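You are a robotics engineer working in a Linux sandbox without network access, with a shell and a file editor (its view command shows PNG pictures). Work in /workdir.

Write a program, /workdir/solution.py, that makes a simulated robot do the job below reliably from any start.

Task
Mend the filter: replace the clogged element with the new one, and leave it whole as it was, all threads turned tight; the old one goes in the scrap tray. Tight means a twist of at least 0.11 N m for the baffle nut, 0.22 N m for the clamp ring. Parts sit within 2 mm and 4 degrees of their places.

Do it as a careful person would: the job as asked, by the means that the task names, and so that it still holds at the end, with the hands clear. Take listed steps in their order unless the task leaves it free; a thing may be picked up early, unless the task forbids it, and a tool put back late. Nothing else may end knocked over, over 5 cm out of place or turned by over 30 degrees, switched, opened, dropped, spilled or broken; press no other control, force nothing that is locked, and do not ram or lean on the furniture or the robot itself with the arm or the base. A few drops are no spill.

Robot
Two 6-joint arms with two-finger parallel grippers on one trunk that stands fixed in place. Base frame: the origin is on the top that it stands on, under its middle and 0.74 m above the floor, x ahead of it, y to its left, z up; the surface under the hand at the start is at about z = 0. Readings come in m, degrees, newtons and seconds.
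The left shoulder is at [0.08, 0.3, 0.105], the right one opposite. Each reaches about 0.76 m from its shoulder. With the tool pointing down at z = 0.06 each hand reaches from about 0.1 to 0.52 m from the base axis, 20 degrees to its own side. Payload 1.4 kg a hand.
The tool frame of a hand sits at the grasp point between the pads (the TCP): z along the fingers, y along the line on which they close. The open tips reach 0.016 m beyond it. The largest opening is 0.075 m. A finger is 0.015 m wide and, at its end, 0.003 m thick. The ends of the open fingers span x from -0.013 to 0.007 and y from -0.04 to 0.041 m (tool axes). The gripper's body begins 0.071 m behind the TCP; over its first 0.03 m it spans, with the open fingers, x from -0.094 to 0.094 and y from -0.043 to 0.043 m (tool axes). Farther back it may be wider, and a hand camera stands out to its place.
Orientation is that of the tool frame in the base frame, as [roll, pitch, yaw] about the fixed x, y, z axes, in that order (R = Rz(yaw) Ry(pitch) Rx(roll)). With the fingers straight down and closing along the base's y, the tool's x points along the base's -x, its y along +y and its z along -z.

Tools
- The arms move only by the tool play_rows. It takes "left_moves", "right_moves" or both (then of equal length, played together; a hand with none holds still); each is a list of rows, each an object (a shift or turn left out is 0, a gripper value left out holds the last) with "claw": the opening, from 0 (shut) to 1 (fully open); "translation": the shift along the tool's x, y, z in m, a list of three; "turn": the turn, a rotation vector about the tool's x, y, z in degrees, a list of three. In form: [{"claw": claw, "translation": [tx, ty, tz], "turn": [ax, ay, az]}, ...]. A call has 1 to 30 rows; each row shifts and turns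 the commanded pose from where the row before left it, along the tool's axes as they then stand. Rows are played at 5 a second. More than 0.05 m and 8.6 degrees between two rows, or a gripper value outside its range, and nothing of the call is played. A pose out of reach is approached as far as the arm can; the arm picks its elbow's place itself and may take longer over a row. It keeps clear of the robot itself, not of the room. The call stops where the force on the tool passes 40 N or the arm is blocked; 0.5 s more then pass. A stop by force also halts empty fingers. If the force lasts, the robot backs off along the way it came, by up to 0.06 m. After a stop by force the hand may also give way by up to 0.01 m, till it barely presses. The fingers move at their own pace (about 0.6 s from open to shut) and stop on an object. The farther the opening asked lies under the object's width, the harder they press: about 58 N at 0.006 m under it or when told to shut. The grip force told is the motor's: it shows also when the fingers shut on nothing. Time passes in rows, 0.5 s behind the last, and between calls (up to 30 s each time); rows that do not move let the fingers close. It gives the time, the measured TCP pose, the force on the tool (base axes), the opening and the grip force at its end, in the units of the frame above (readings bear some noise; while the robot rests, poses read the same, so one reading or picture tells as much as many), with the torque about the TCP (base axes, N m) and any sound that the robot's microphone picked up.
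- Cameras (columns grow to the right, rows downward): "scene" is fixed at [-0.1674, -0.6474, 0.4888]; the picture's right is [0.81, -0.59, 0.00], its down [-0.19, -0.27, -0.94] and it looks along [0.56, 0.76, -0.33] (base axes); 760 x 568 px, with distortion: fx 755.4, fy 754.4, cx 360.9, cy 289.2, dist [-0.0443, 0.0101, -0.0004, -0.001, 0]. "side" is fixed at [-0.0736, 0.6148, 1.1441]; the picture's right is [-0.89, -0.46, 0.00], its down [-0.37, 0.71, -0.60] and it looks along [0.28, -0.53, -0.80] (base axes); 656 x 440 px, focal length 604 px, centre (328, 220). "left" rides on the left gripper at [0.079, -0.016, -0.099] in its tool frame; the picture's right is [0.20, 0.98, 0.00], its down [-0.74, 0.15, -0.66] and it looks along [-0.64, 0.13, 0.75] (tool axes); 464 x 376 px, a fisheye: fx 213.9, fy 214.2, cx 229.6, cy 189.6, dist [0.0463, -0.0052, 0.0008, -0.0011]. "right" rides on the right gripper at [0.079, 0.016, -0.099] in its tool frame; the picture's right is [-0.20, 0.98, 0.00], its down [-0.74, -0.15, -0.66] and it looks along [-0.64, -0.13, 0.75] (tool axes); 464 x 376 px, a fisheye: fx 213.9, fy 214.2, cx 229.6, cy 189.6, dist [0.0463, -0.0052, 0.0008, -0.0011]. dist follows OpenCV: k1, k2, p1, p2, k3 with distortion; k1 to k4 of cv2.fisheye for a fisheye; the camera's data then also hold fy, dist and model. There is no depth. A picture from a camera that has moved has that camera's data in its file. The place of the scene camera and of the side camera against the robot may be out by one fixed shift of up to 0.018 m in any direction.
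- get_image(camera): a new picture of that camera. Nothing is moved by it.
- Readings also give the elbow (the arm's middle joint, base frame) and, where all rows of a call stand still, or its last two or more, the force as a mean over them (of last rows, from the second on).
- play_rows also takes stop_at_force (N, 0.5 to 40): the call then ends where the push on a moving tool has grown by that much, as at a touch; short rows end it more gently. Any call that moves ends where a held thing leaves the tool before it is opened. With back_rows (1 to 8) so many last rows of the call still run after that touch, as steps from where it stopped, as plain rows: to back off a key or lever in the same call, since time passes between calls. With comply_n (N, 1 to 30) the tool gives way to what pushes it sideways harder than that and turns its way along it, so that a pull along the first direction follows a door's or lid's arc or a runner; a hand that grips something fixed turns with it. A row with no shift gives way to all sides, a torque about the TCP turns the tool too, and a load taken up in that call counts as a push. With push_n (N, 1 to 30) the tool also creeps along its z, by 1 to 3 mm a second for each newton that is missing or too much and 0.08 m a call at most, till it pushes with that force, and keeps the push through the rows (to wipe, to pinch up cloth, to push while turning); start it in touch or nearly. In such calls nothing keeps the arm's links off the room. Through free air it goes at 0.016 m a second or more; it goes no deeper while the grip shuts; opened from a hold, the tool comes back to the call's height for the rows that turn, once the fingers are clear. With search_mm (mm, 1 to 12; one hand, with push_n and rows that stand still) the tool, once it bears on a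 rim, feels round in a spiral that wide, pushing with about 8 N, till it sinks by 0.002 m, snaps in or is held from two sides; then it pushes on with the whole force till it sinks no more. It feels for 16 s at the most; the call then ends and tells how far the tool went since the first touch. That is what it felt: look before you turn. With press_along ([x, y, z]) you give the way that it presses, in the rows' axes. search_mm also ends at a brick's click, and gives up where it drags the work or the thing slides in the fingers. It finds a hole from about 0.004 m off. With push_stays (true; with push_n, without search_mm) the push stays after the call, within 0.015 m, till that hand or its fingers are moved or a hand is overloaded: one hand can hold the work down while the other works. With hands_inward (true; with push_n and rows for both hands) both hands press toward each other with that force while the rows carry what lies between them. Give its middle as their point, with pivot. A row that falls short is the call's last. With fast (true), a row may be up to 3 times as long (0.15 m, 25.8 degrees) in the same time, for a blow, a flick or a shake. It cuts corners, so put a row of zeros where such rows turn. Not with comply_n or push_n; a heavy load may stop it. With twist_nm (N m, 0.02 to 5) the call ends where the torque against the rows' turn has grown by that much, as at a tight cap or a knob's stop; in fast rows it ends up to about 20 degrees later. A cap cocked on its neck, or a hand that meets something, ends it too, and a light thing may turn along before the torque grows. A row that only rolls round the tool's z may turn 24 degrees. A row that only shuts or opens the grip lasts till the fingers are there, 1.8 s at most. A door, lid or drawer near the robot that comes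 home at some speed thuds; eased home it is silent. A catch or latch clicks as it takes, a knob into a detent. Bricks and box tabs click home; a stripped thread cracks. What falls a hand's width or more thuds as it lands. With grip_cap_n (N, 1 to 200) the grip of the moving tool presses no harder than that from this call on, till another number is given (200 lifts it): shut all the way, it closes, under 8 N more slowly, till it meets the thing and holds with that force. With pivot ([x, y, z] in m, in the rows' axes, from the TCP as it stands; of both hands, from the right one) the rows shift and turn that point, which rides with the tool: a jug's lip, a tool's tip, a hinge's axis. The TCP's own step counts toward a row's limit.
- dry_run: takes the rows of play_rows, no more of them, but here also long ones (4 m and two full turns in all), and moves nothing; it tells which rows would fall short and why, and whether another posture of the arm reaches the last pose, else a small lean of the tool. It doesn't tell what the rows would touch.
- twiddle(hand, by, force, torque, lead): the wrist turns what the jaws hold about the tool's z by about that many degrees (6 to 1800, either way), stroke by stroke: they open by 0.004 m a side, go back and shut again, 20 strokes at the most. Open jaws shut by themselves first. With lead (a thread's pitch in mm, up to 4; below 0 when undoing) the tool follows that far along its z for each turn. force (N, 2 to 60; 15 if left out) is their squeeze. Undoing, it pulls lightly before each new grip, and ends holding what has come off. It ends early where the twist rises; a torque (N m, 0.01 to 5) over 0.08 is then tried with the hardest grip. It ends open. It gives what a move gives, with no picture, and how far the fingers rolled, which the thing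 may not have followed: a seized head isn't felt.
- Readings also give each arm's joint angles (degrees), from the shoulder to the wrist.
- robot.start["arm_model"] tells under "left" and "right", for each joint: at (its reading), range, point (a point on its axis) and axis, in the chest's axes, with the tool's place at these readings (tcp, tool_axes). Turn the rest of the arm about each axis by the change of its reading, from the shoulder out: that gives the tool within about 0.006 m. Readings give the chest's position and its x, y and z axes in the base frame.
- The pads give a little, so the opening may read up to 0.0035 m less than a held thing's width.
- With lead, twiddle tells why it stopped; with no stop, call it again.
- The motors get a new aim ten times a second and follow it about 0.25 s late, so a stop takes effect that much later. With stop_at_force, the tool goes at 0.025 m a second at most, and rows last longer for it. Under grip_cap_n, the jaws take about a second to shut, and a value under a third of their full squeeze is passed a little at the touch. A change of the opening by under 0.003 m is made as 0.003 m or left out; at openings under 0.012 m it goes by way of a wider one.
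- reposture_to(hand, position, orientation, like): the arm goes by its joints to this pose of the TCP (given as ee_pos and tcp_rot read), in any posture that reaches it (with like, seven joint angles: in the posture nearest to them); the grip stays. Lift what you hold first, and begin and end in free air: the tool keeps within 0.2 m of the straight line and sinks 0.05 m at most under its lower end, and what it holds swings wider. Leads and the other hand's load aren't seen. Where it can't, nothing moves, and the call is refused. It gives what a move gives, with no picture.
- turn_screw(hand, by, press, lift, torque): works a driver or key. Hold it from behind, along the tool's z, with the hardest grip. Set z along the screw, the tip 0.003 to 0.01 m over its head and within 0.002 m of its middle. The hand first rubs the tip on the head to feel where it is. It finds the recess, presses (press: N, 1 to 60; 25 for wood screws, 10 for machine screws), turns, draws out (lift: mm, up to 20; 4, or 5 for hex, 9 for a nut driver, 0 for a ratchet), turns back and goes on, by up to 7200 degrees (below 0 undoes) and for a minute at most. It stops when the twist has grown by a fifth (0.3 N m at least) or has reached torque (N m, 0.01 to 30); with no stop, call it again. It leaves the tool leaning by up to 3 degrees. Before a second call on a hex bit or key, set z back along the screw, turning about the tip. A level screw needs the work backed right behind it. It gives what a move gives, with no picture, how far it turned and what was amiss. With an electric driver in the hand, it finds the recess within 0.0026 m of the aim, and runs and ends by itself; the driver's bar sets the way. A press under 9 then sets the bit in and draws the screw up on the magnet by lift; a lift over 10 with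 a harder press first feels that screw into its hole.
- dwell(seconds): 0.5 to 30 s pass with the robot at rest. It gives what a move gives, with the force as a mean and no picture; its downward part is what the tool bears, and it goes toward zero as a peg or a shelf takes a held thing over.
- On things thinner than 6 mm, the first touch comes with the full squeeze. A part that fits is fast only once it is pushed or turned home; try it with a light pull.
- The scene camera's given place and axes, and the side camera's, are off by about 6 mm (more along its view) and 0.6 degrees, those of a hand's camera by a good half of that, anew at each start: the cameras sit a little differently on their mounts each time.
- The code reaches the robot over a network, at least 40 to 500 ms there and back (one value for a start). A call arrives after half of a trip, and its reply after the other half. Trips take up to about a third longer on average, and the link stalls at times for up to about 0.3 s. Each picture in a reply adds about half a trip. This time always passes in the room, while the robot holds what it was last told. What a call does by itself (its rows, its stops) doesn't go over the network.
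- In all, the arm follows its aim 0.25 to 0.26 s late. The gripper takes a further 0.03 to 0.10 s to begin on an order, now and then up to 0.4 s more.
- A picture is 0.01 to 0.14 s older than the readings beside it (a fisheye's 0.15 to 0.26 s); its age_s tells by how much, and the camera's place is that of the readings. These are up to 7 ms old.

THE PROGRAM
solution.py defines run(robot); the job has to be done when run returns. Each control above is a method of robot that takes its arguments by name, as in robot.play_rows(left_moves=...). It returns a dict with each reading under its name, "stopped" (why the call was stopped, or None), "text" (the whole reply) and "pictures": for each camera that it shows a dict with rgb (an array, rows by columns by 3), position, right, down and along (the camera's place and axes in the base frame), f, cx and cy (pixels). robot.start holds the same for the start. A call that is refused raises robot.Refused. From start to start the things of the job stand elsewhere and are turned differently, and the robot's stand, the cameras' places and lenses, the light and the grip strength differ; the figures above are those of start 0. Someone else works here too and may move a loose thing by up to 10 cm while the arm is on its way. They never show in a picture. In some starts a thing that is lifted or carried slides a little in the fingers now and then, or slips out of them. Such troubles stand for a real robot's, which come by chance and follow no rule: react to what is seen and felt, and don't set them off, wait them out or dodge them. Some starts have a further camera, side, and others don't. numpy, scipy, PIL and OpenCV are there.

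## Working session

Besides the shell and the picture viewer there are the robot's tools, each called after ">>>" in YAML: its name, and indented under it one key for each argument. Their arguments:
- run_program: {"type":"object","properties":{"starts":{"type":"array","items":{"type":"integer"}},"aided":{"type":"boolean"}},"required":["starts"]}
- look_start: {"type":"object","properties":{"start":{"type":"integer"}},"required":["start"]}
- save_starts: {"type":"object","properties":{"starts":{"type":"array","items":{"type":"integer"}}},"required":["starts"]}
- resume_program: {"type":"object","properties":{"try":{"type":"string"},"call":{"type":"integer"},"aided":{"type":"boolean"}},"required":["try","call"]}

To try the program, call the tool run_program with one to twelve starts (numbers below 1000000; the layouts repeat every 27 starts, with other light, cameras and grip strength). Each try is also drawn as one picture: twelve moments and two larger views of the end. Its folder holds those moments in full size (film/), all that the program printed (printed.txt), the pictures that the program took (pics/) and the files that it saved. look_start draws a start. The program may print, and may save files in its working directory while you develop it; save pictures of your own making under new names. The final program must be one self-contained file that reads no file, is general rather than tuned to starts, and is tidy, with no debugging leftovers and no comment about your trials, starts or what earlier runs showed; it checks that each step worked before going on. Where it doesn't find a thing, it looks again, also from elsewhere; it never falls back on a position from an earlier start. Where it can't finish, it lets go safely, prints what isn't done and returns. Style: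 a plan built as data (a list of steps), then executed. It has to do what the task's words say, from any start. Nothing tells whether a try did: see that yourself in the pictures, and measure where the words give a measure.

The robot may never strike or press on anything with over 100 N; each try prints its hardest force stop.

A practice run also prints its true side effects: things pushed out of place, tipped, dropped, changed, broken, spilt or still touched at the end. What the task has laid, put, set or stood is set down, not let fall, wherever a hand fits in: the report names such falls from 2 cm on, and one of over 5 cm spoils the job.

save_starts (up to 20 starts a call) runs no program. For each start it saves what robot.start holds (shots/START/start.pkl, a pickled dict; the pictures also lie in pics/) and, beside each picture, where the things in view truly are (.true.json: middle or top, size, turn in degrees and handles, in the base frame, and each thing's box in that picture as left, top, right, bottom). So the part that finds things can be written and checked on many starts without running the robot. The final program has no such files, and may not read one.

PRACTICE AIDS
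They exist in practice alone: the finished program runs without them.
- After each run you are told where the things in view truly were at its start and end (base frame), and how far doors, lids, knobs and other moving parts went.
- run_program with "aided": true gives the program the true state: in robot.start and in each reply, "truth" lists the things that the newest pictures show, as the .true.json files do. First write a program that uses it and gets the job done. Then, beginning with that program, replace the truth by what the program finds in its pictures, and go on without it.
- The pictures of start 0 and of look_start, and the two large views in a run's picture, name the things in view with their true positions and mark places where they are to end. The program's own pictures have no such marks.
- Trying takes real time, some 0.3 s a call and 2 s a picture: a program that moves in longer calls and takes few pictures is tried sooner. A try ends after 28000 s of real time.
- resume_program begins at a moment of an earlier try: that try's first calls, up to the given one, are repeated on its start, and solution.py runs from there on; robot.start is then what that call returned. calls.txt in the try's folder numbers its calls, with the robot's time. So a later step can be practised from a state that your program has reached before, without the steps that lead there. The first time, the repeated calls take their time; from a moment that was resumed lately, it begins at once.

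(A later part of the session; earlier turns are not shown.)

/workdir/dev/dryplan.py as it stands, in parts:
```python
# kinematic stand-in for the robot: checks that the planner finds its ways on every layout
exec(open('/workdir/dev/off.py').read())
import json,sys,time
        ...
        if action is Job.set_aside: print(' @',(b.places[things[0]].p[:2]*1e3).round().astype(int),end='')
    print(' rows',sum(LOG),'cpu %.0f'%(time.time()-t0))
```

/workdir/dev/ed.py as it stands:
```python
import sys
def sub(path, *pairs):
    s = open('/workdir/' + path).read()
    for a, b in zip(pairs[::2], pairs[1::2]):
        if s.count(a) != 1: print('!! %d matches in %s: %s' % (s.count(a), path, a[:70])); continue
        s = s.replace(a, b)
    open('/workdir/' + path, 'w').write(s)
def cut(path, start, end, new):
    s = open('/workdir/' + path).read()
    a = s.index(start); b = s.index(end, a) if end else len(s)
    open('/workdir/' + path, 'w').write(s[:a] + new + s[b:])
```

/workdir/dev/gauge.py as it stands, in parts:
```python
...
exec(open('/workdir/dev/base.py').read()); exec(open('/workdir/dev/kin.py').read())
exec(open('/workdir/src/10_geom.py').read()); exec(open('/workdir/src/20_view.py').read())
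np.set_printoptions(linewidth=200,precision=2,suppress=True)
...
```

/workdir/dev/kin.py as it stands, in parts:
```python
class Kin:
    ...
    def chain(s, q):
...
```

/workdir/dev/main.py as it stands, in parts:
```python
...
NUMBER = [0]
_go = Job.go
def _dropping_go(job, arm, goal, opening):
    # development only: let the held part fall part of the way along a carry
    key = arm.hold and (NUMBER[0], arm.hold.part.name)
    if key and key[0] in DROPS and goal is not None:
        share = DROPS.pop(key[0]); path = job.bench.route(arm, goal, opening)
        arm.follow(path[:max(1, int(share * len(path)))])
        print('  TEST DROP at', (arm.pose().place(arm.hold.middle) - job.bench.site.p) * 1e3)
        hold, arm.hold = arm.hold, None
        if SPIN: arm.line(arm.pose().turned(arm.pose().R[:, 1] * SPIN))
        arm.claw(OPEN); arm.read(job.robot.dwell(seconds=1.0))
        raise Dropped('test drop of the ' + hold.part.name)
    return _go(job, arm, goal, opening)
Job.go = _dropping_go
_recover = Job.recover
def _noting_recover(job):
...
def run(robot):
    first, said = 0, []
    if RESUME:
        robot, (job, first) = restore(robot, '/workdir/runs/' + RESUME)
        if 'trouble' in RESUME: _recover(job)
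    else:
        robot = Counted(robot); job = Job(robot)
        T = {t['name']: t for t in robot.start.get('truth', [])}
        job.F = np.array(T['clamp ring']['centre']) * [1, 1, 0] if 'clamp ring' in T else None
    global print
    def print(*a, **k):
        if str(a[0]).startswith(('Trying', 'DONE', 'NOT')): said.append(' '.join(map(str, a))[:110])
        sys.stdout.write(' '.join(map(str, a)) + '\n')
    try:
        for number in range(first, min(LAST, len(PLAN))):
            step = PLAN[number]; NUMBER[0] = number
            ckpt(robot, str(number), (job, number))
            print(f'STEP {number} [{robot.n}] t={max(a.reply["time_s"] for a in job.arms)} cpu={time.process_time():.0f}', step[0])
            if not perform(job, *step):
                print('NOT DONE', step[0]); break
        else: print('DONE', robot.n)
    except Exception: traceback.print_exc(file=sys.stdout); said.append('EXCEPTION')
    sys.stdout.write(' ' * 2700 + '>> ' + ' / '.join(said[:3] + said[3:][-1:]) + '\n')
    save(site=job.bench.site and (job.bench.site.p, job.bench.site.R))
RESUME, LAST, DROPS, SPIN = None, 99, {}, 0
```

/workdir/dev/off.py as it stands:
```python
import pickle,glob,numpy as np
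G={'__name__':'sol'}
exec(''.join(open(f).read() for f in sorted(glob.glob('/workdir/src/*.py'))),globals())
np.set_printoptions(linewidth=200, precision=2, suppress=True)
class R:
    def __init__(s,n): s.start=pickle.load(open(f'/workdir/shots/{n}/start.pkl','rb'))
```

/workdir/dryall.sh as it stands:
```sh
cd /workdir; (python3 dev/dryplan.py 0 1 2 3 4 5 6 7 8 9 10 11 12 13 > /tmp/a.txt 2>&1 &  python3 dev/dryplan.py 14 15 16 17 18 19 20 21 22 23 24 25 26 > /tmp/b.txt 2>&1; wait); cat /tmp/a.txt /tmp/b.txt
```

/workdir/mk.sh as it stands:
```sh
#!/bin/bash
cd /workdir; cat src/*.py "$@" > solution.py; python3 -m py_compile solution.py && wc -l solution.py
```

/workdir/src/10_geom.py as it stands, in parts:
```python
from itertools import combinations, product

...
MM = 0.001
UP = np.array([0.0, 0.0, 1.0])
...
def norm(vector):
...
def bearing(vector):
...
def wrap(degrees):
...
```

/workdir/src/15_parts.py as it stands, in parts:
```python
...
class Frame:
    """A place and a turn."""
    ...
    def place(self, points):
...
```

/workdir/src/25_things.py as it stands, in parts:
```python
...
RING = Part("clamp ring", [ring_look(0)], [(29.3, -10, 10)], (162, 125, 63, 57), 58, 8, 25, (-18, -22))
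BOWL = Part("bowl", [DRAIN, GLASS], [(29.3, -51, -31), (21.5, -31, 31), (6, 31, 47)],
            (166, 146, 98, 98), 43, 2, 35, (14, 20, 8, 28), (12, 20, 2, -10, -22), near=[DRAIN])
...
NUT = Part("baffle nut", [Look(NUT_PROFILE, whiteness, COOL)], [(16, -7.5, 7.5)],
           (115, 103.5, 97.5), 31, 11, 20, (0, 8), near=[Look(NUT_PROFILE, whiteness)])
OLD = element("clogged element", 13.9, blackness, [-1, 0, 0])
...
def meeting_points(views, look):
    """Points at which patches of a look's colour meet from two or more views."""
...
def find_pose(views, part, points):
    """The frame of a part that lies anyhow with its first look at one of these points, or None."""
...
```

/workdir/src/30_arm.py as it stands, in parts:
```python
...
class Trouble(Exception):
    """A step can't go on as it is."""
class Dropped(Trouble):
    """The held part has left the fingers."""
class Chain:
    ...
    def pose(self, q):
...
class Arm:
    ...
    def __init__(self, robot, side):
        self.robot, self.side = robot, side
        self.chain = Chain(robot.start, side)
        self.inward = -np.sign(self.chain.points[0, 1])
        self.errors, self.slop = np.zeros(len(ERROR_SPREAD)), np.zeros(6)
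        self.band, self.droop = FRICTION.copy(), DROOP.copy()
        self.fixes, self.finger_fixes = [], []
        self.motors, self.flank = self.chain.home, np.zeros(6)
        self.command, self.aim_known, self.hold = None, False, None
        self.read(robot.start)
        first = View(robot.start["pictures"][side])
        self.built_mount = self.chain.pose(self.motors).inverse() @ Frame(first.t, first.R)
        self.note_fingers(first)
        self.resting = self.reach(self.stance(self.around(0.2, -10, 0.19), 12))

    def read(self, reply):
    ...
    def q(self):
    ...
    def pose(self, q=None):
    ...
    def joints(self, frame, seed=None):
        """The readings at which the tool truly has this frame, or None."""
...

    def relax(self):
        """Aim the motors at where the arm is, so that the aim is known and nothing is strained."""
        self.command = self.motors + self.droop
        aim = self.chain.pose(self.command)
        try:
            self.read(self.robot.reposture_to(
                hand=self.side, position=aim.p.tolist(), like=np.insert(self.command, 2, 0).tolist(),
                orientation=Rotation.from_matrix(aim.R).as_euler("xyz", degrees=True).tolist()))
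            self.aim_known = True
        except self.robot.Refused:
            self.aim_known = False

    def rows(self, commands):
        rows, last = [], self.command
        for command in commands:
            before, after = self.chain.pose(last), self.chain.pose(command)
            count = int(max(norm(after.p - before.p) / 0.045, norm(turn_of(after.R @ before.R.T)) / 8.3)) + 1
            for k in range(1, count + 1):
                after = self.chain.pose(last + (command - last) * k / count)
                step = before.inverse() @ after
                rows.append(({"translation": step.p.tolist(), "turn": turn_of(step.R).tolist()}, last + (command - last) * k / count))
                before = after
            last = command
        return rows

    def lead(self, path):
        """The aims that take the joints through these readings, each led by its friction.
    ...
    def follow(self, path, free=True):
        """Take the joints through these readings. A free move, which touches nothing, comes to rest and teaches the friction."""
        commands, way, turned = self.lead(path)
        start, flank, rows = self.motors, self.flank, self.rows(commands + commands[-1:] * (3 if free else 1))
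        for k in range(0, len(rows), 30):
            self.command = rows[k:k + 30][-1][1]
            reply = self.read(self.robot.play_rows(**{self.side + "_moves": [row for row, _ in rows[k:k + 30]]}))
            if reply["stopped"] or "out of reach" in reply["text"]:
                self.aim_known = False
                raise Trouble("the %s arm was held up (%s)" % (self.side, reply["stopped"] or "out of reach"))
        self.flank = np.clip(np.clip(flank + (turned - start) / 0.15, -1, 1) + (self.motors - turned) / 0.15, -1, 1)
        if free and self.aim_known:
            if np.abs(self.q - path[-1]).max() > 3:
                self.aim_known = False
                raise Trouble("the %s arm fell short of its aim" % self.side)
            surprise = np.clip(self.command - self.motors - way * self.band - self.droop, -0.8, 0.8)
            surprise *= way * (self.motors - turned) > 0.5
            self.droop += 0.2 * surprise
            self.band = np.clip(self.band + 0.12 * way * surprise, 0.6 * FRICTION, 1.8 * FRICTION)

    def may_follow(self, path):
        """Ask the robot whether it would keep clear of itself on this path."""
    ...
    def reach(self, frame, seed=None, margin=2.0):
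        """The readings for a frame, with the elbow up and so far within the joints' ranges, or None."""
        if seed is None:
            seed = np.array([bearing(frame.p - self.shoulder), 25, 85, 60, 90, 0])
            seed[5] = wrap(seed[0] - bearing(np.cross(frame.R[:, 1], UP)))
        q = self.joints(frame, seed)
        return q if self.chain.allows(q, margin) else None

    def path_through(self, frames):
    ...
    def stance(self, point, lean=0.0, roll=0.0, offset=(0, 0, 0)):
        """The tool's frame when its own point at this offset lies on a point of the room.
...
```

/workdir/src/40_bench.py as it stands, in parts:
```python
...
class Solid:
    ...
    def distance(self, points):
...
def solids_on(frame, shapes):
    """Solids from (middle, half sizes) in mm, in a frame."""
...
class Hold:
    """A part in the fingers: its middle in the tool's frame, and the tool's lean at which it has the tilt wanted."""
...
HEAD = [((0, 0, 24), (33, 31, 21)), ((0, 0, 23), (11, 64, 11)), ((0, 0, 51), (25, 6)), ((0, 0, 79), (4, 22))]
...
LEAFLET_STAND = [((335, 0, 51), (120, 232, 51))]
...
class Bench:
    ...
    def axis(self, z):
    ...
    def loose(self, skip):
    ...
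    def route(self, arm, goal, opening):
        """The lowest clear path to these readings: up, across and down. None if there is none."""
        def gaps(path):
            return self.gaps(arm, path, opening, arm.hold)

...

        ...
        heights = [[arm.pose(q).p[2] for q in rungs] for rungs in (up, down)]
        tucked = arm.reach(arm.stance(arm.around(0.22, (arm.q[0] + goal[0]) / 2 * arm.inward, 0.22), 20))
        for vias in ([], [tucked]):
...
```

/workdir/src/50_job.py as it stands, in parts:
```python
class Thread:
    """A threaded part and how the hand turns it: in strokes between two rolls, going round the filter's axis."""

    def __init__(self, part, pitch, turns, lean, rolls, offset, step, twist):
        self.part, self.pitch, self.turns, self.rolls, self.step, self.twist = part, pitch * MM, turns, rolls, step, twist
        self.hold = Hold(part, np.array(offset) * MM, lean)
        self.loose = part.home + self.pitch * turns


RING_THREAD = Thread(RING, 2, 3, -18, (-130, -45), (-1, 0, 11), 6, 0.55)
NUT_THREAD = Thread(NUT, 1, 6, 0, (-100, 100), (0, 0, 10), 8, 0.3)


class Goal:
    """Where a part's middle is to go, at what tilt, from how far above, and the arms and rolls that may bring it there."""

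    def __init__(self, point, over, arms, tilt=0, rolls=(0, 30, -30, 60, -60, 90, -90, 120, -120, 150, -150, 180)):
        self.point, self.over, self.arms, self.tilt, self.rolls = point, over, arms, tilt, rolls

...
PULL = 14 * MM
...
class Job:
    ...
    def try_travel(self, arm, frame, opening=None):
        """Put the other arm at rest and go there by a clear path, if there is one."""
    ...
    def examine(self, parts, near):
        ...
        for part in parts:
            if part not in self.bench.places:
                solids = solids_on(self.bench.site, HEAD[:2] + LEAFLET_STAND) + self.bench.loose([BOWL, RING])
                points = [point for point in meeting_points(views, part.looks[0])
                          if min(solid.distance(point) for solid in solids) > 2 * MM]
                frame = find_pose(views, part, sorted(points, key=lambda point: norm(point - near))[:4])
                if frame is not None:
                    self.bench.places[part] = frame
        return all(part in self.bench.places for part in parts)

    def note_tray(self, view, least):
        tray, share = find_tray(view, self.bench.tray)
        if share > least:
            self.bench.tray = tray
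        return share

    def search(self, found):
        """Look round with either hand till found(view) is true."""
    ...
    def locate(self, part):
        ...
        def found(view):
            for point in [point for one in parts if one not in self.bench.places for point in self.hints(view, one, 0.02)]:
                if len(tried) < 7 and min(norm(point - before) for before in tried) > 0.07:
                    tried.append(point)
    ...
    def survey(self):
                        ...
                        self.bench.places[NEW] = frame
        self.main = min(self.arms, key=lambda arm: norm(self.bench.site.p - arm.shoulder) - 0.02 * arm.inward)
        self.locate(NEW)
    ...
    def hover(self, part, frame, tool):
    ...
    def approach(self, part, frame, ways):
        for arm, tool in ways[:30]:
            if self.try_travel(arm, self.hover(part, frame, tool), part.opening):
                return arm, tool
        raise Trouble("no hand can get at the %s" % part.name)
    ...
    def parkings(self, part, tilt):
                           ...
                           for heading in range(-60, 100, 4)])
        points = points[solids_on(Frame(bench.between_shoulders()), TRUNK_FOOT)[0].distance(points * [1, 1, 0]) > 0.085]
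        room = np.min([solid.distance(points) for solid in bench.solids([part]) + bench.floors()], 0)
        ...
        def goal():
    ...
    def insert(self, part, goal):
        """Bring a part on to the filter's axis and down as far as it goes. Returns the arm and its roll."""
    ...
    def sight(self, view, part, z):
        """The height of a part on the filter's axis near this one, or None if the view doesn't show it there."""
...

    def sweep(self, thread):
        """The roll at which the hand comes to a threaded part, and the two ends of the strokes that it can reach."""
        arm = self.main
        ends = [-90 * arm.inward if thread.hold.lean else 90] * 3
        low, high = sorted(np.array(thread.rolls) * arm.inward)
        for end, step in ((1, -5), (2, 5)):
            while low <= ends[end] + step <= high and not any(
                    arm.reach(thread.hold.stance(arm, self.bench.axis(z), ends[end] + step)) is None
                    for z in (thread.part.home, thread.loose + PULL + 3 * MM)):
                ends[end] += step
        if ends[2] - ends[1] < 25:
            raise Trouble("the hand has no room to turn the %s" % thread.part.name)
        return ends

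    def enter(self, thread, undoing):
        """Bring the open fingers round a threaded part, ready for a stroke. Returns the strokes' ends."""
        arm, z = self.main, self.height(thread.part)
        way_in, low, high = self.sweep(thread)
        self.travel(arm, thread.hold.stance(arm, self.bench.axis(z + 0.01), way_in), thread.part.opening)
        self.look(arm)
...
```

View /workdir/v/m.png

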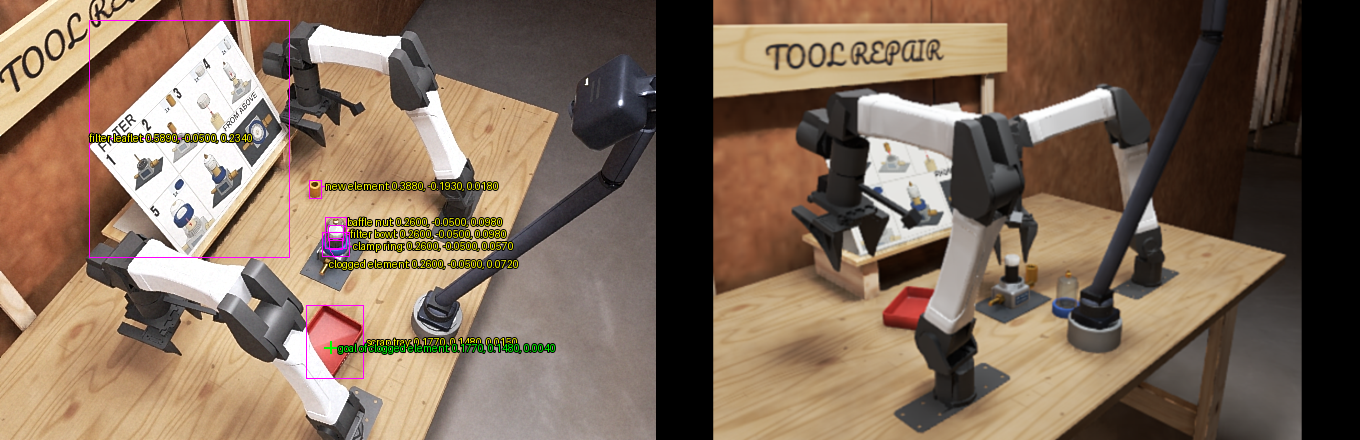

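```bash
cd /workdir && cat > /tmp/e.py <<'EOF'
import sys; sys.path.insert(0,'/workdir/dev')
from ed import sub, cut
cut('src/30_arm.py','    def relax(self):','    def rows(self','''    def relax(self):
        """Aim the motors at where the arm is, so that the aim is known and nothing is strained."""
        command = self.motors + self.droop
        aim = self.chain.pose(command)
        try:
            self.read(self.robot.reposture_to(
                hand=self.side, position=aim.p.tolist(), like=np.insert(command, 2, 0).tolist(),
                orientation=Rotation.from_matrix(aim.R).as_euler("xyz", degrees=True).tolist()))
            self.command, self.aim_known, self.played = command, True, 0
        except self.robot.Refused:
            self.command = self.command if self.aim_known else command

''')
sub('src/30_arm.py',
'''        self.command, self.aim_known, self.hold = None, False, None
''','''        self.command, self.aim_known, self.played, self.hold = None, False, 0, None
''',
'''        commands, way, turned = self.lead(path)
        start, flank, rows = self.motors, self.flank, self.rows(commands + commands[-1:] * (3 if free else 1))
''','''        if free and self.played > 80:
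            self.relax()
        commands, way, turned = self.lead(path)
        start, flank, rows = self.motors, self.flank, self.rows(commands + commands[-1:] * (3 if free else 1))
        self.played += len(rows)
''')
sub('src/25_things.py','31, 11, 20, (0, 8), near','31, 11, 20, (4, 10), near')
cut('src/50_job.py','class Thread:','class Goal:','''class Thread:
    """A threaded part and how the hand turns it: in strokes between two rolls, going round the filter's axis.

    rolls: the strokes' ends and, between them, the roll at which the hand comes in. They count towards the other arm.
    step, twist: the last turning is done in steps of so many degrees, till the twist has grown by so many N m.
    """

    def __init__(self, part, pitch, turns, lean, rolls, offset, step, twist):
        self.part, self.pitch, self.turns, self.rolls, self.step, self.twist = part, pitch * MM, turns, rolls, step, twist
        self.hold = Hold(part, np.array(offset) * MM, lean)
        self.loose = part.home + self.pitch * turns


RING_THREAD = Thread(RING, 2, 3, -18, (-130, -90, -45), (-1, 0, 11), 6, 0.55)
NUT_THREAD = Thread(NUT, 1, 6, 4, (-100, 90, 100), (0, 0, 10), 8, 0.3)


''')
cut('src/50_job.py','    def sweep(self','    def enter(self','''    def sweep(self, thread):
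        """The roll at which the hand comes to a threaded part, and the two ends of the strokes that it can reach."""
        arm = self.main
        low, way_in, high = np.sort(np.array(thread.rolls) * arm.inward)

        def reaches(roll, rise):
            heights = thread.part.home, thread.loose + rise
            return all(arm.reach(thread.hold.stance(arm, self.bench.axis(z), roll)) is not None for z in heights)

        def last(rolls):
            passed = takewhile(lambda roll: reaches(roll, 0.01), rolls)
            return next((roll for roll in list(passed)[::-1] if reaches(roll, PULL + 3 * MM)), way_in)

        low, high = last(np.arange(way_in, low - 1, -5)), last(np.arange(way_in, high + 1, 5))
        if high - low < 25:
            raise Trouble("the hand has no room to turn the %s" % thread.part.name)
        return way_in, low, high

''')
sub('src/10_geom.py','combinations, product','combinations, product, takewhile')
sub('src/50_job.py',
'''< 0.5
                and not''','''< 0.43
                and not''',
'len(tried) < 7','len(tried) < 12',
'''            if part not in self.bench.places:
                solids = solids_on(self.bench.site, HEAD[:2] + LEAFLET_STAND) + self.bench.loose([BOWL, RING])
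                points = [point for point in meeting_points(views, part.looks[0])
                          if min(solid.distance(point) for solid in solids) > 2 * MM]
                frame = find_pose(views, part, sorted(points, key=lambda point: norm(point - near))[:4])
                if frame is not None:
                    self.bench.places[part] = frame
        return all(part in self.bench.places for part in parts)
''','''            if part not in self.bench.places:
                solids = solids_on(self.bench.site, HEAD[:2] + LEAFLET_STAND) + self.bench.loose(parts)
                points = [point for point in meeting_points(views, part.looks[0])
                          if min(solid.distance(point) for solid in solids) > 2 * MM]
                points.sort(key=lambda point: norm(point - near))
                frame = self.on_axis(views, part) or find_pose(views, part, points[:4])
                if frame is not None:
                    self.bench.places[part] = frame
        return all(part in self.bench.places for part in parts)

    def on_axis(self, views, part):
        """The frame of a part that two or more views show sitting on the filter, or None."""
        heights = [self.sight(view, part, part.stages[-1]) for view in views]
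        heights = [z for z in heights if z is not None and z > part.home - 2.5 * MM]
        return Frame(self.bench.axis(np.mean(heights))) if len(heights) > 1 and np.ptp(heights) < 4 * MM else None
''',
'''            if self.try_travel(arm, self.hover(part, frame, tool), part.opening):
''','''            if self.try_travel(arm, self.hover(part, frame, tool), part.opening) and arm.may_follow(arm.path_through([tool])):
''',
'> 0.085]','> 0.095]')
sub('dev/dryplan.py',"    print(' rows'","    print(' sweeps',[int(x) for t in (RING_THREAD,NUT_THREAD) for x in job.sweep(t)[1:]],end='')\n    print(' rows'")
EOF
python3 /tmp/e.py; bash dryall.sh 2>&1 | cut -c1-200
```

```text
0 bowl:r l14 r0 g16 @ [121 -57] @ [ 305 -352] clog:l l15 r-0 g8 new :r l25 r0 g27 baff:r l4 r0 g67 bowl:r l14 r0 g56 sweeps [-130, -50, -100, 100] rows 2467 cpu 10
1 bowl:l l14 r0 g16 @ [120  58]
   FAIL undo the baffle nut the hand has no room to turn the baffle nutTraceback (most recent call last):
  File "/workdir/dev/dryplan.py", line 37, in <module>
    print(' sweeps',[int(x) for t in (RING_THREAD,NUT_THREAD) for x in job.sweep(t)[1:]],end='')
                                                                       ~~~~~~~~~^^^
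  File "<string>", line 1558, in sweep
Trouble: the hand has no room to turn the baffle nut
14 bowl:r l14 r-0 g16 @ [263 -40] @ [ 310 -317] clog:l l15 r-0 g8 new :r l15 r-10 g28 baff:r l4 r-9 g33 bowl:r l14 r-0 g28 sweeps [-130, -45, -100, 100] rows 2497 cpu 10
15 bowl:r l14 r0 g16 @ [ 361 -166] @ [135   1] clog:l l15 r0 g8 new :r l15 r-19 g36 baff:r l4 r0 g42 bowl:r l14 r0 g38 sweeps [-125, -65, -100, 100] rows 2484 cpu 10
16 bowl:l l14 r-0 g16 @ [370 187]
   FAIL undo the baffle nut the hand has no room to turn the baffle nutTraceback (most recent call last):
  File "/workdir/dev/dryplan.py", line 37, in <module>
    print(' sweeps',[int(x) for t in (RING_THREAD,NUT_THREAD) for x in job.sweep(t)[1:]],end='')
                                                                       ~~~~~~~~~^^^
  File "<string>", line 1558, in sweep
Trouble: the hand has no room to turn the baffle nut
```

```bash
cd /workdir && python3 - <<'EOF'
exec(open('/workdir/dev/off.py').read())
job=Job(R(16)); job.bench.site=Frame([.26,.05,0])
for a,y in zip(job.arms,(-.05,.05)):
    job.bench.site=Frame([.26,y,0])
    for lean in (0,4):
        h=Hold(NUT,np.array([0,0,.01]),lean)
        print(a.side,lean,[(r,None if (q:=a.joints(h.stance(a,job.bench.axis(.1205),r),np.array([bearing(job.bench.site.p-a.shoulder),25,85,60,90,-r]))) is None else (int(q[3]),int(q[5]))) for r in range(-100,101,25)])
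EOF
```

```text
right 0 [(-100, (77, 92)), (-75, (78, 67)), (-50, (79, 44)), (-25, (79, 22)), (0, (80, 0)), (25, (79, -22)), (50, (79, -44)), (75, (78, -67)), (100, (77, -92))]
right 4 [(-100, (78, 94)), (-75, (77, 69)), (-50, (76, 45)), (-25, (75, 22)), (0, (75, 0)), (25, (75, -22)), (50, (76, -45)), (75, (77, -69)), (100, (78, -94))]
left 0 [(-100, (77, 267)), (-75, (78, 292)), (-50, (79, 315)), (-25, (80, -22)), (0, (80, 0)), (25, (80, 22)), (50, (79, 44)), (75, (78, 67)), (100, (77, 92))]
left 4 [(-100, (78, 265)), (-75, (77, 290)), (-50, (76, 314)), (-25, (75, -22)), (0, (75, 0)), (25, (75, 22)), (50, (76, 45)), (75, (77, 69)), (100, (78, 94))]
```

```bash
cd /workdir && cat > /tmp/e.py <<'EOF'
import sys; sys.path.insert(0,'/workdir/dev')
from ed import sub, cut
sub('src/30_arm.py',
'''            seed = np.array([bearing(frame.p - self.shoulder), 25, 85, 60, 90, 0])
            seed[5] = wrap(seed[0] - bearing(np.cross(frame.R[:, 1], UP)))
''','''            heading = bearing(frame.p - self.shoulder)
            roll = wrap(heading - bearing(np.cross(frame.R[:, 1], UP)))
            seed = np.array([heading * self.inward, 25, 85, 60, 90, roll * self.inward])
''')
sub('src/40_bench.py','(arm.q[0] + goal[0]) / 2 * arm.inward, 0.22)','(arm.q[0] + goal[0]) / 2, 0.22)')
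sub('src/50_job.py','''.p - arm.shoulder) - 0.02 * arm.inward)''','''.p - arm.shoulder) - 0.02 * arm.inward)''')
EOF
python3 /tmp/e.py; bash dryall.sh 2>&1 | cut -c1-200
```

```text
0 bowl:r l14 r0 g16 @ [121 -57] @ [ 305 -352] clog:l l15 r-0 g8 new :r l25 r0 g27 baff:r l4 r0 g67 bowl:r l14 r0 g56 sweeps [-130, -50, -100, 100] rows 2467 cpu 9
1 bowl:l l14 r0 g16 @ [120  58] @ [361 434] clog:l l15 r0 g8 new :l l15 r0 g28 baff:l l4 r0 g74 bowl:l l14 r-0 g56 sweeps [45, 130, -100, 100] rows 2441 cpu 9
2 bowl:r l14 r0 g16 @ [ 272 -168] @ [ 367 -257] clog:l l15 r-0 g8 new :l l15 r-0 g48 baff:r l4 r-55 g30 bowl:r l14 r0 g58 sweeps [-125, -65, -100, 100] rows 2457 cpu 10
3 bowl:r l14 r0 g16 @ [ 316 -164] @ [ 310 -300] clog:l l15 r-0 g8 new :r l15 r0 g35 baff:r l4 r0 g50 bowl:r l14 r0 g74 sweeps [-125, -65, -100, 100] rows 2471 cpu 10
4 bowl:l l14 r-0 g16 @ [120  57] @ [281 183] clog:l l15 r-0 g8 new :l l15 r-29 g30 baff:l l4 r-0 g30 bowl:l l14 r-0 g56 sweeps [50, 130, -100, 100] rows 2398 cpu 9
5 bowl:r l14 r0 g16 @ [120 -57] @ [ 324 -356] clog:l l15 r0 g8 new :r l15 r0 g37 baff:r l4 r0 g61 bowl:r l14 r0 g56 sweeps [-130, -50, -100, 100] rows 2457 cpu 9
6 bowl:r l14 r0 g16 @ [ 308 -265] @ [ 288 -402] clog:l l15 r0 g8 new :r l15 r49 g30 baff:r l4 r0 g52 bowl:r l14 r0 g52 sweeps [-130, -45, -100, 100] rows 2505 cpu 10
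7 bowl:l l14 r-0 g16 @ [120  57] @ [377 209] clog:l l15 r-0 g8 new :l l25 r-40 g31 baff:l l4 r65 g26 bowl:l l14 r-0 g56 sweeps [45, 130, -100, 100] rows 2451 cpu 10
8 bowl:r l14 r-0 g16 @ [ 300 -231] @ [ 300 -369] clog:l l15 r-0 g8 new :r l15 r-29 g17 baff:r l4 r0 g52 bowl:r l14 r0 g50 sweeps [-130, -45, -100, 100] rows 2497 cpu 10
9 bowl:l l14 r0 g16 @ [288 198] @ [254 112] clog:l l15 r0 g8 new :l l15 r19 g25 baff:l l4 r9 g19 bowl:l l14 r-19 g25 sweeps [45, 130, -100, 100] rows 2428 cpu 10
10 bowl:r l14 r-0 g16 @ [ 295 -215] @ [ 369 -322] clog:l l15 r0 g8 new :r l15 r-0 g27 baff:r l4 r-0 g28 bowl:r l14 r-0 g54 sweeps [-125, -55, -100, 100] rows 2515 cpu 10
11 bowl:r l14 r-0 g16 @ [126 -38] @ [ 369 -278] clog:l l15 r-0 g8 new :r l15 r29 g29 baff:r l4 r-65 g29 bowl:r l14 r-0 g56 sweeps [-130, -50, -100, 100] rows 2462 cpu 9
12 bowl:r l14 r0 g16 @ [120 -57] @ [ 367 -343] clog:l l15 r-0 g8 new :r l15 r-29 g28 baff:r l4 r-46 g32 bowl:r l14 r0 g55 sweeps [-130, -45, -100, 100] rows 2474 cpu 9
13 bowl:r l14 r-0 g16 @ [ 262 -153] @ [281 -55] clog:l l15 r-0 g8 new :r l35 r46 g29 baff:r l10 r77 g23 bowl:r l14 r-0 g35 sweeps [-130, -45, -100, 100] rows 2483 cpu 9
14 bowl:r l14 r-0 g16 @ [263 -40] @ [ 310 -317] clog:l l15 r-0 g8 new :r l15 r-10 g28 baff:r l4 r-9 g33 bowl:r l14 r-0 g28 sweeps [-130, -45, -100, 100] rows 2497 cpu 9
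15 bowl:r l14 r0 g16 @ [ 361 -166] @ [135   1] clog:l l15 r0 g8 new :r l15 r-19 g36 baff:r l4 r0 g42 bowl:r l14 r0 g38 sweeps [-125, -65, -100, 100] rows 2484 cpu 10
16 bowl:l l14 r-0 g16 @ [370 187] @ [135  -1] clog:l l15 r-0 g8 new :l l15 r-19 g33 baff:l l4 r-0 g50 bowl:l l14 r-0 g33 sweeps [50, 130, -100, 100] rows 2409 cpu 9
17 bowl:r l14 r-0 g16 @ [ 272 -168] @ [ 367 -257] clog:l l15 r0 g8 new :r l15 r-29 g36 baff:r l4 r-55 g29 bowl:r l14 r-0 g55 sweeps [-125, -65, -100, 100] rows 2468 cpu 10
18 bowl:r l14 r-0 g16 @ [121 -58] @ [ 377 -209] clog:l l15 r-0 g8 new :r l15 r-19 g26 baff:r l4 r65 g26 bowl:r l14 r-0 g55 sweeps [-130, -45, -100, 100] rows 2441 cpu 9
19 bowl:r l14 r-0 g16 @ [ 343 -174] @ [ 310 -300] clog:l l15 r-0 g8 new :r l15 r-0 g28 baff:r l4 r-0 g41 bowl:r l14 r-0 g53 sweeps [-125, -65, -100, 100] rows 2465 cpu 9
20 bowl:r l14 r0 g16 @ [ 320 -374] @ [313 -88] clog:l l15 r0 g8 new :r l15 r0 g37 baff:r l4 r37 g29 bowl:r l14 r0 g63 sweeps [-130, -45, -100, 100] rows 2491 cpu 10
21 bowl:l l14 r-0 g16 @ [130 -19] @ [ 377 -209] clog:l l15 r-0 g8 new :r l15 r-19 g26 baff:r l4 r65 g26 bowl:r l14 r0 g48 sweeps [-125, -65, -100, 100] rows 2508 cpu 9
22 bowl:l l14 r0 g16 @ [120  57] @ [370 187] clog:l l15 r0 g8 new :r l15 r-0 g53 baff:l l4 r55 g26 bowl:l l14 r0 g55 sweeps [50, 130, -100, 100] rows 2461 cpu 9
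23 bowl:r l14 r0 g16 @ [ 329 -281] @ [ 307 -410] clog:l l15 r-0 g8 new :r l15 r0 g33 baff:r l4 r0 g45 bowl:r l14 r0 g38 sweeps [-125, -55, -100, 100] rows 2546 cpu 10
24 bowl:r l14 r-0 g16 @ [120 -58] @ [ 387 -346] clog:l l15 r0 g8 new :r l15 r-0 g31 baff:r l4 r-0 g60 bowl:r l14 r-0 g55 sweeps [-125, -65, -100, 100] rows 2462 cpu 10
25 bowl:r l14 r-0 g16 @ [ 272 -168] @ [120 -57] clog:l l15 r-0 g8 new :l l15 r-39 g25 baff:r l4 r-0 g43 bowl:r l14 r-0 g55 sweeps [-125, -65, -100, 100] rows 2500 cpu 9
26 bowl:l l14 r0 g16 @ [121  58] @ [383 231] clog:l l15 r0 g8 new :r l15 r-29 g26 baff:l l4 r75 g26 bowl:l l14 r0 g56 sweeps [50, 130, -100, 100] rows 2453 cpu 9
```

```bash
cd /workdir && cat > /tmp/e.py <<'EOF'
import sys; sys.path.insert(0,'/workdir/dev')
from ed import sub, cut
cut('dev/main.py','def _dropping_go','Job.go = _dropping_go','''def _dropping_go(job, arm, goal, opening):
    # development only: let the held part fall part of the way along a carry, in motion
    if arm.hold and NUMBER[0] in DROPS and goal is not None and (path := job.bench.route(arm, goal, opening)):
        share = DROPS.pop(NUMBER[0]) or RNG[0].uniform(0.2, 0.9)
        rows = [row for row, _ in arm.rows(arm.lead(path)[0])]
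        k = int(share * len(rows)); rows = rows[:k + 3]; rows[k]['claw'] = 1.0
        hold, arm.hold = arm.hold, None
        for i in range(0, len(rows), 30): arm.read(job.robot.play_rows(**{arm.side + '_moves': rows[i:i + 30]}))
        print('  TEST DROP at', (arm.pose().place(hold.middle) - job.bench.site.p) * 1e3, 'share %.2f' % share)
        arm.aim_known = False
        raise Dropped('test drop of the ' + hold.part.name)
    return _go(job, arm, goal, opening)
RNG = []
''')
sub('dev/main.py','''    global print
''','''    RNG.append(np.random.default_rng(int(abs(sum(robot.start['right_ee_pos'])) * 1e4) + SPIN))
    global print
''',"RESUME, LAST, DROPS, SPIN = None, 99, {}, 0","RESUME, LAST, DROPS, SPIN = None, 9, {5: 0, 6: 0, 7: 0, 8: 0}, 0",
"said[:3] + said[3:][-1:]","[x for x in said if 'test drop' not in x][:3] + said[3:][-1:]",
"said.append(' '.join(map(str, a))[:110])","said.append(' '.join(map(str, a)).replace('Trying to ', '')[:110])")
EOF
python3 /tmp/e.py; ./mk.sh dev/dbg.py dev/main.py
```

```text
1885 solution.py
```

>>> run_program:
  starts: [1,2,4,6,9,12,19,22]
  aided: true

```text
start 1: the program ran to its end; ended at 950 s after 506 calls; force stops 0; side effects: none; picture: runs/028_start1/film.png
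truly, at the start (base frame, m): new element middle [0.339, -0.025, 0.018], turned 115.0 degrees; filter bowl middle [0.26, 0.1, 0.098], turned -90.0 degrees; baffle nut middle [0.26, 0.1, 0.098], turned -90.0 degrees; clamp ring middle [0.26, 0.1, 0.057], turned -90.0 degrees; clogged element middle [0.26, 0.1, 0.072], turned -90.0 degrees; scrap top [0.27, 0.277, 0.004], turned -96.0 degrees; scrap tray middle [0.27, 0.277, 0.015], turned -96.0 degrees; filter leaflet middle [0.589, 0.1, 0.234], turned -90.0 degrees
truly, at the end (base frame, m): new element middle [0.26, 0.1, 0.072], turned 148.0 degrees; filter bowl middle [0.128, 0.062, 0.047], turned -123.0 degrees; baffle nut middle [0.26, 0.1, 0.103], turned -61.0 degrees; clamp ring middle [0.128, 0.061, 0.01], turned -98.0 degrees; clogged element middle [0.27, 0.275, 0.022], turned -71.0 degrees; scrap top [0.27, 0.277, 0.004], turned -96.0 degrees; scrap tray middle [0.27, 0.277, 0.015], turned -96.0 degrees; filter leaflet middle [0.589, 0.1, 0.234], turned -90.0 degrees
                                                                                                                                                                                                                                                                                                                                                                                                                                                                                                                                                                                                                                                                                                                                                                                                                                                                                                                                                                                                                                                                                                                                                                                                                                                                                                                                                                                              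                                                                                                                                                                                                                                                                                                                                                                                                                                                                                                                                                                                                                                                                                                                                                                                                                                                                                                                                                                                                                                                                                                                                                                               >> DONE 506 / DONE 506

start 2: the program ran to its end; ended at 1756 s after 1088 calls; force stops 0; side effects: none; picture: runs/028_start2/film.png
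truly, at the start (base frame, m): new element middle [0.128, 0.024, 0.018], turned -143.0 degrees; filter bowl middle [0.26, 0.0, 0.098], turned -90.0 degrees; baffle nut middle [0.26, 0.0, 0.098], turned -90.0 degrees; clamp ring middle [0.26, 0.0, 0.057], turned -90.0 degrees; clogged element middle [0.26, 0.0, 0.072], turned -90.0 degrees; scrap top [0.241, 0.21, 0.004], turned -63.0 degrees; scrap tray middle [0.241, 0.21, 0.015], turned -63.0 degrees; filter leaflet middle [0.589, 0.0, 0.234], turned -90.0 degrees
truly, at the end (base frame, m): new element middle [0.128, 0.024, 0.018], turned -143.0 degrees; filter bowl middle [0.287, -0.165, 0.047], turned -114.0 degrees; baffle nut middle [0.343, -0.275, 0.008], turned -126.0 degrees; clamp ring middle [0.288, -0.164, 0.01], turned -60.0 degrees; clogged element middle [0.291, -0.384, 0.018], turned 56.0 degrees; scrap top [0.239, 0.215, 0.004], turned -65.0 degrees; scrap tray middle [0.239, 0.215, 0.015], turned -65.0 degrees
                                                                                                                                                                                                                                                                                                                                                                                                                                                                                                                                                                                                                                                                                                                                                                                                                                                                                                                                                                                                                                                                                                                                                                                                                                                                                                                                                                                                                                                 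                                                                                                                                                                                                                                                                                                                                                                                                                                                                                                                                                                                                                                                                                                                                                                                                                        >> put the clogged element in the scrap tray: the clogged element slipped out of the fingers. / put the clogged element in the scrap tray: the clogged element can't be taken up. / put the clogged element in the scrap tray: the clogged element can't be taken up. / NOT DONE put the clogged element in the scrap tray

start 4: the program ran to its end; ended at 1024 s after 557 calls; force stops 0; side effects: none; picture: runs/028_start4/film.png
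truly, at the start (base frame, m): new element middle [0.375, 0.122, 0.018], turned 174.0 degrees; filter bowl middle [0.26, 0.05, 0.098], turned -90.0 degrees; baffle nut middle [0.26, 0.05, 0.098], turned -90.0 degrees; clamp ring middle [0.26, 0.05, 0.057], turned -90.0 degrees; clogged element middle [0.26, 0.05, 0.072], turned -90.0 degrees; scrap top [0.311, 0.309, 0.004], turned -101.0 degrees; scrap tray middle [0.311, 0.309, 0.015], turned -101.0 degrees; filter leaflet middle [0.589, 0.05, 0.234], turned -90.0 degrees
truly, at the end (base frame, m): 
                                                                                                                                                                                                                                                                                                                                                                                                                                                                                                                                                                                                                                                                                                                                                                                                                                                                                                                                                                                                                                                                                                                                                                                                                                                                                                                                                                                                                                                                                                                                                                                                                                                                                                                                                                                                                                                                                                    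                                                                                                                                                                                                                                                                                                                                                                                                                                                                                                                                                                                                                                                                         >> DONE 557 / DONE 557

start 6: the program ran to its end; ended at 965 s after 501 calls; force stops 0; side effects: af baffle is still touched; picture: runs/028_start6/film.png
truly, at the start (base frame, m): new element middle [0.329, -0.084, 0.018], turned 112.0 degrees; filter bowl middle [0.21, -0.05, 0.098], turned -90.0 degrees; baffle nut middle [0.21, -0.05, 0.098], turned -90.0 degrees; clamp ring middle [0.21, -0.05, 0.057], turned -90.0 degrees; clogged element middle [0.21, -0.05, 0.072], turned -90.0 degrees; scrap top [0.198, 0.204, 0.004], turned -108.0 degrees; filter leaflet middle [0.547, -0.048, 0.234], turned -89.0 degrees; scrap tray middle [0.198, 0.204, 0.015], turned -108.0 degrees
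truly, at the end (base frame, m): new element middle [0.21, -0.05, 0.072], turned 42.0 degrees; filter bowl middle [0.293, -0.263, 0.047], turned -142.0 degrees; baffle nut middle [0.344, -0.42, 0.019], turned 23.0 degrees; clamp ring middle [0.293, -0.264, 0.01], turned -117.0 degrees; clogged element middle [0.195, 0.202, 0.022], turned -28.0 degrees; scrap top [0.198, 0.204, 0.004], turned -108.0 degrees; scrap tray middle [0.198, 0.204, 0.015], turned -108.0 degrees; filter leaflet middle [0.547, -0.048, 0.234], turned -89.0 degrees
                                                                                                                                                                                                                                                                                                                                                                                                                                                                                                                                                                                                                                                                                                                                                                                                                                                                                                                                                                                                                                                                                                                                                                                                                                                                                                                                                                                                                                                                                                                                                                                                                                                                                                                                                                                                                                                                                                                                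                                                                                                                                                                                                                                                                                                                                                                                          >> start the baffle nut on its thread: the baffle nut can't be set aside. / start the baffle nut on its thread: the baffle nut can't be set aside. / start the baffle nut on its thread: the baffle nut can't be set aside. / NOT DONE start the baffle nut on its thread

start 9: the program ran to its end; ended at 1953 s after 1222 calls; force stops 0; side effects: af old was dropped, not set down; picture: runs/028_start9/film.png
truly, at the start (base frame, m): new element middle [0.272, 0.036, 0.018], turned -165.0 degrees; filter bowl middle [0.16, 0.1, 0.098], turned -90.0 degrees; baffle nut middle [0.16, 0.1, 0.098], turned -90.0 degrees; clamp ring middle [0.16, 0.1, 0.057], turned -90.0 degrees; clogged element middle [0.16, 0.1, 0.072], turned -90.0 degrees; scrap top [0.264, 0.36, 0.004], turned -108.0 degrees; scrap tray middle [0.264, 0.36, 0.015], turned -108.0 degrees; filter leaflet middle [0.485, 0.1, 0.234], turned -90.0 degrees
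truly, at the end (base frame, m): new element middle [0.272, 0.036, 0.018], turned -165.0 degrees; filter bowl middle [0.29, 0.196, 0.047], turned -54.0 degrees; baffle nut middle [0.178, 0.516, 0.008], turned 98.0 degrees; clamp ring middle [0.291, 0.196, 0.01], turned -34.0 degrees; clogged element middle [0.244, 0.185, 0.018], turned -95.0 degrees; scrap top [0.264, 0.36, 0.004], turned -108.0 degrees; scrap tray middle [0.264, 0.36, 0.015], turned -108.0 degrees; filter leaflet middle [0.485, 0.1, 0.234], turned -90.0 degrees
                                                                                                                                                                                                                                                                                                                                                                                                                                                                                                                                                                                                                                                                                                                                                                                                                                                                                                                                                                                                                                                                                                                                                                                                                                                                                                                                                                                                                                                                                                                                                                                                                                                                                                                                                                                                                                                                                                                                       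                                                                                                                                                                                                                                                                                                                                 >> put the clogged element in the scrap tray: the left arm was held up (out of reach). / put the clogged element in the scrap tray: the clogged element is nowhere to be seen. / put the clogged element in the scrap tray: the clogged element is nowhere to be seen. / NOT DONE put the clogged element in the scrap tray

start 12: the program ran to its end; ended at 657 s after 276 calls; force stops 0; side effects: none; picture: runs/028_start12/film.png
truly, at the start (base frame, m): new element middle [0.228, -0.22, 0.018], turned -16.0 degrees; filter bowl middle [0.26, -0.1, 0.098], turned -90.0 degrees; baffle nut middle [0.26, -0.1, 0.098], turned -90.0 degrees; clamp ring middle [0.26, -0.1, 0.057], turned -90.0 degrees; clogged element middle [0.26, -0.1, 0.072], turned -90.0 degrees; scrap top [0.187, 0.15, 0.004], turned -63.0 degrees; filter leaflet middle [0.589, -0.1, 0.234], turned -90.0 degrees; scrap tray middle [0.187, 0.15, 0.015], turned -63.0 degrees
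truly, at the end (base frame, m): new element middle [0.228, -0.22, 0.018], turned -16.0 degrees; filter bowl middle [0.124, -0.063, 0.047], turned -61.0 degrees; baffle nut middle [0.452, -0.159, 0.008], turned 52.0 degrees; clamp ring middle [0.124, -0.063, 0.01], turned -41.0 degrees; clogged element middle [0.26, -0.1, 0.072], turned -90.0 degrees; scrap top [0.187, 0.15, 0.004], turned -63.0 degrees; filter leaflet middle [0.589, -0.1, 0.234], turned -90.0 degrees; scrap tray middle [0.187, 0.15, 0.015], turned -63.0 degrees
                                                                                                                                                                                                                                                                                                                                                                                                                                                                                                                                                                                                                                                                                                                                                                                                                                                                                                                                                                                                                                                                                                                                                                                                                                                                                                                                                                                                                                                                                                                                                                                                                                                                                                                                                                                                                                                                                                                                       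                                                                                                                                                                                                                                                                                                                                                                                                                           >> set the baffle nut aside: no hand can get at the baffle nut. / set the baffle nut aside: no hand can get at the baffle nut. / set the baffle nut aside: no hand can get at the baffle nut. / NOT DONE set the baffle nut aside

start 19: the program ran to its end; ended at 1177 s after 639 calls; force stops 0; side effects: none; picture: runs/028_start19/film.png
truly, at the start (base frame, m): new element middle [0.188, -0.082, 0.018], turned -81.0 degrees; filter bowl middle [0.26, 0.0, 0.098], turned -90.0 degrees; baffle nut middle [0.26, 0.0, 0.098], turned -90.0 degrees; clamp ring middle [0.26, 0.0, 0.057], turned -90.0 degrees; clogged element middle [0.26, 0.0, 0.072], turned -90.0 degrees; scrap top [0.324, 0.229, 0.004], turned -98.0 degrees; scrap tray middle [0.324, 0.229, 0.015], turned -98.0 degrees; filter leaflet middle [0.589, 0.0, 0.234], turned -90.0 degrees
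truly, at the end (base frame, m): new element middle [0.26, 0.0, 0.072], turned -73.0 degrees; filter bowl middle [0.339, -0.161, 0.047], turned -123.0 degrees; baffle nut middle [0.26, 0.0, 0.103], turned 41.0 degrees; clamp ring middle [0.339, -0.161, 0.01], turned -100.0 degrees; clogged element middle [0.323, 0.23, 0.022], turned 155.0 degrees; scrap top [0.325, 0.23, 0.004], turned -99.0 degrees; scrap tray middle [0.325, 0.23, 0.015], turned -99.0 degrees; filter leaflet middle [0.589, 0.0, 0.234], turned -90.0 degrees
                                                                                                                                                                                                                                                                                                                                                                                                                                                                                                                                                                                                                                                                                                                                                                                                                                                                                                                                                                                                                                                                                                                                                                                                                                                                                                                                                                                                                                                                                                                                                                                                                                                                                                                                                                                                                                                                                                                                            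                                                                                                                                                                                                                                                                                                                                                                                                                                                                                                                                                                                                                                 >> DONE 639 / DONE 639

start 22: the program ran to its end; ended at 716 s after 378 calls; force stops 0; side effects: none; picture: runs/028_start22/film.png
truly, at the start (base frame, m): new element middle [0.217, -0.105, 0.018], turned 116.0 degrees; filter bowl middle [0.26, 0.05, 0.098], turned -90.0 degrees; baffle nut middle [0.26, 0.05, 0.098], turned -90.0 degrees; clamp ring middle [0.26, 0.05, 0.057], turned -90.0 degrees; clogged element middle [0.26, 0.05, 0.072], turned -90.0 degrees; scrap top [0.297, 0.346, 0.004], turned -79.0 degrees; scrap tray middle [0.297, 0.346, 0.015], turned -79.0 degrees; filter leaflet middle [0.589, 0.05, 0.234], turned -90.0 degrees
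truly, at the end (base frame, m): new element middle [0.217, -0.105, 0.018], turned 116.0 degrees; filter bowl middle [0.126, 0.059, 0.047], turned -117.0 degrees; baffle nut middle [0.373, 0.185, 0.008], turned 174.0 degrees; clamp ring middle [0.125, 0.058, 0.01], turned -91.0 degrees; clogged element middle [0.301, 0.197, 0.018], turned 19.0 degrees; scrap top [0.297, 0.346, 0.004], turned -79.0 degrees; scrap tray middle [0.297, 0.346, 0.015], turned -79.0 degrees; filter leaflet middle [0.589, 0.05, 0.234], turned -90.0 degrees
                                                                                                                                                                                                                                                                                                                                                                                                                                                                                                                                                                                                                                                                                                                                                                                                                                                                                                                                                                                                                                                                                                                                                                                                                                                                                                                                                                                                                                                                                                                                                                                                                                                                                                                                                                                                                                                                                                                                    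                                                                                                                                                                                                                                                                                                                                              >> put the clogged element in the scrap tray: the right arm finds no clear way back. / put the clogged element in the scrap tray: the right arm finds no clear way back. / put the clogged element in the scrap tray: the right arm finds no clear way back. / NOT DONE put the clogged element in the scrap tray
```

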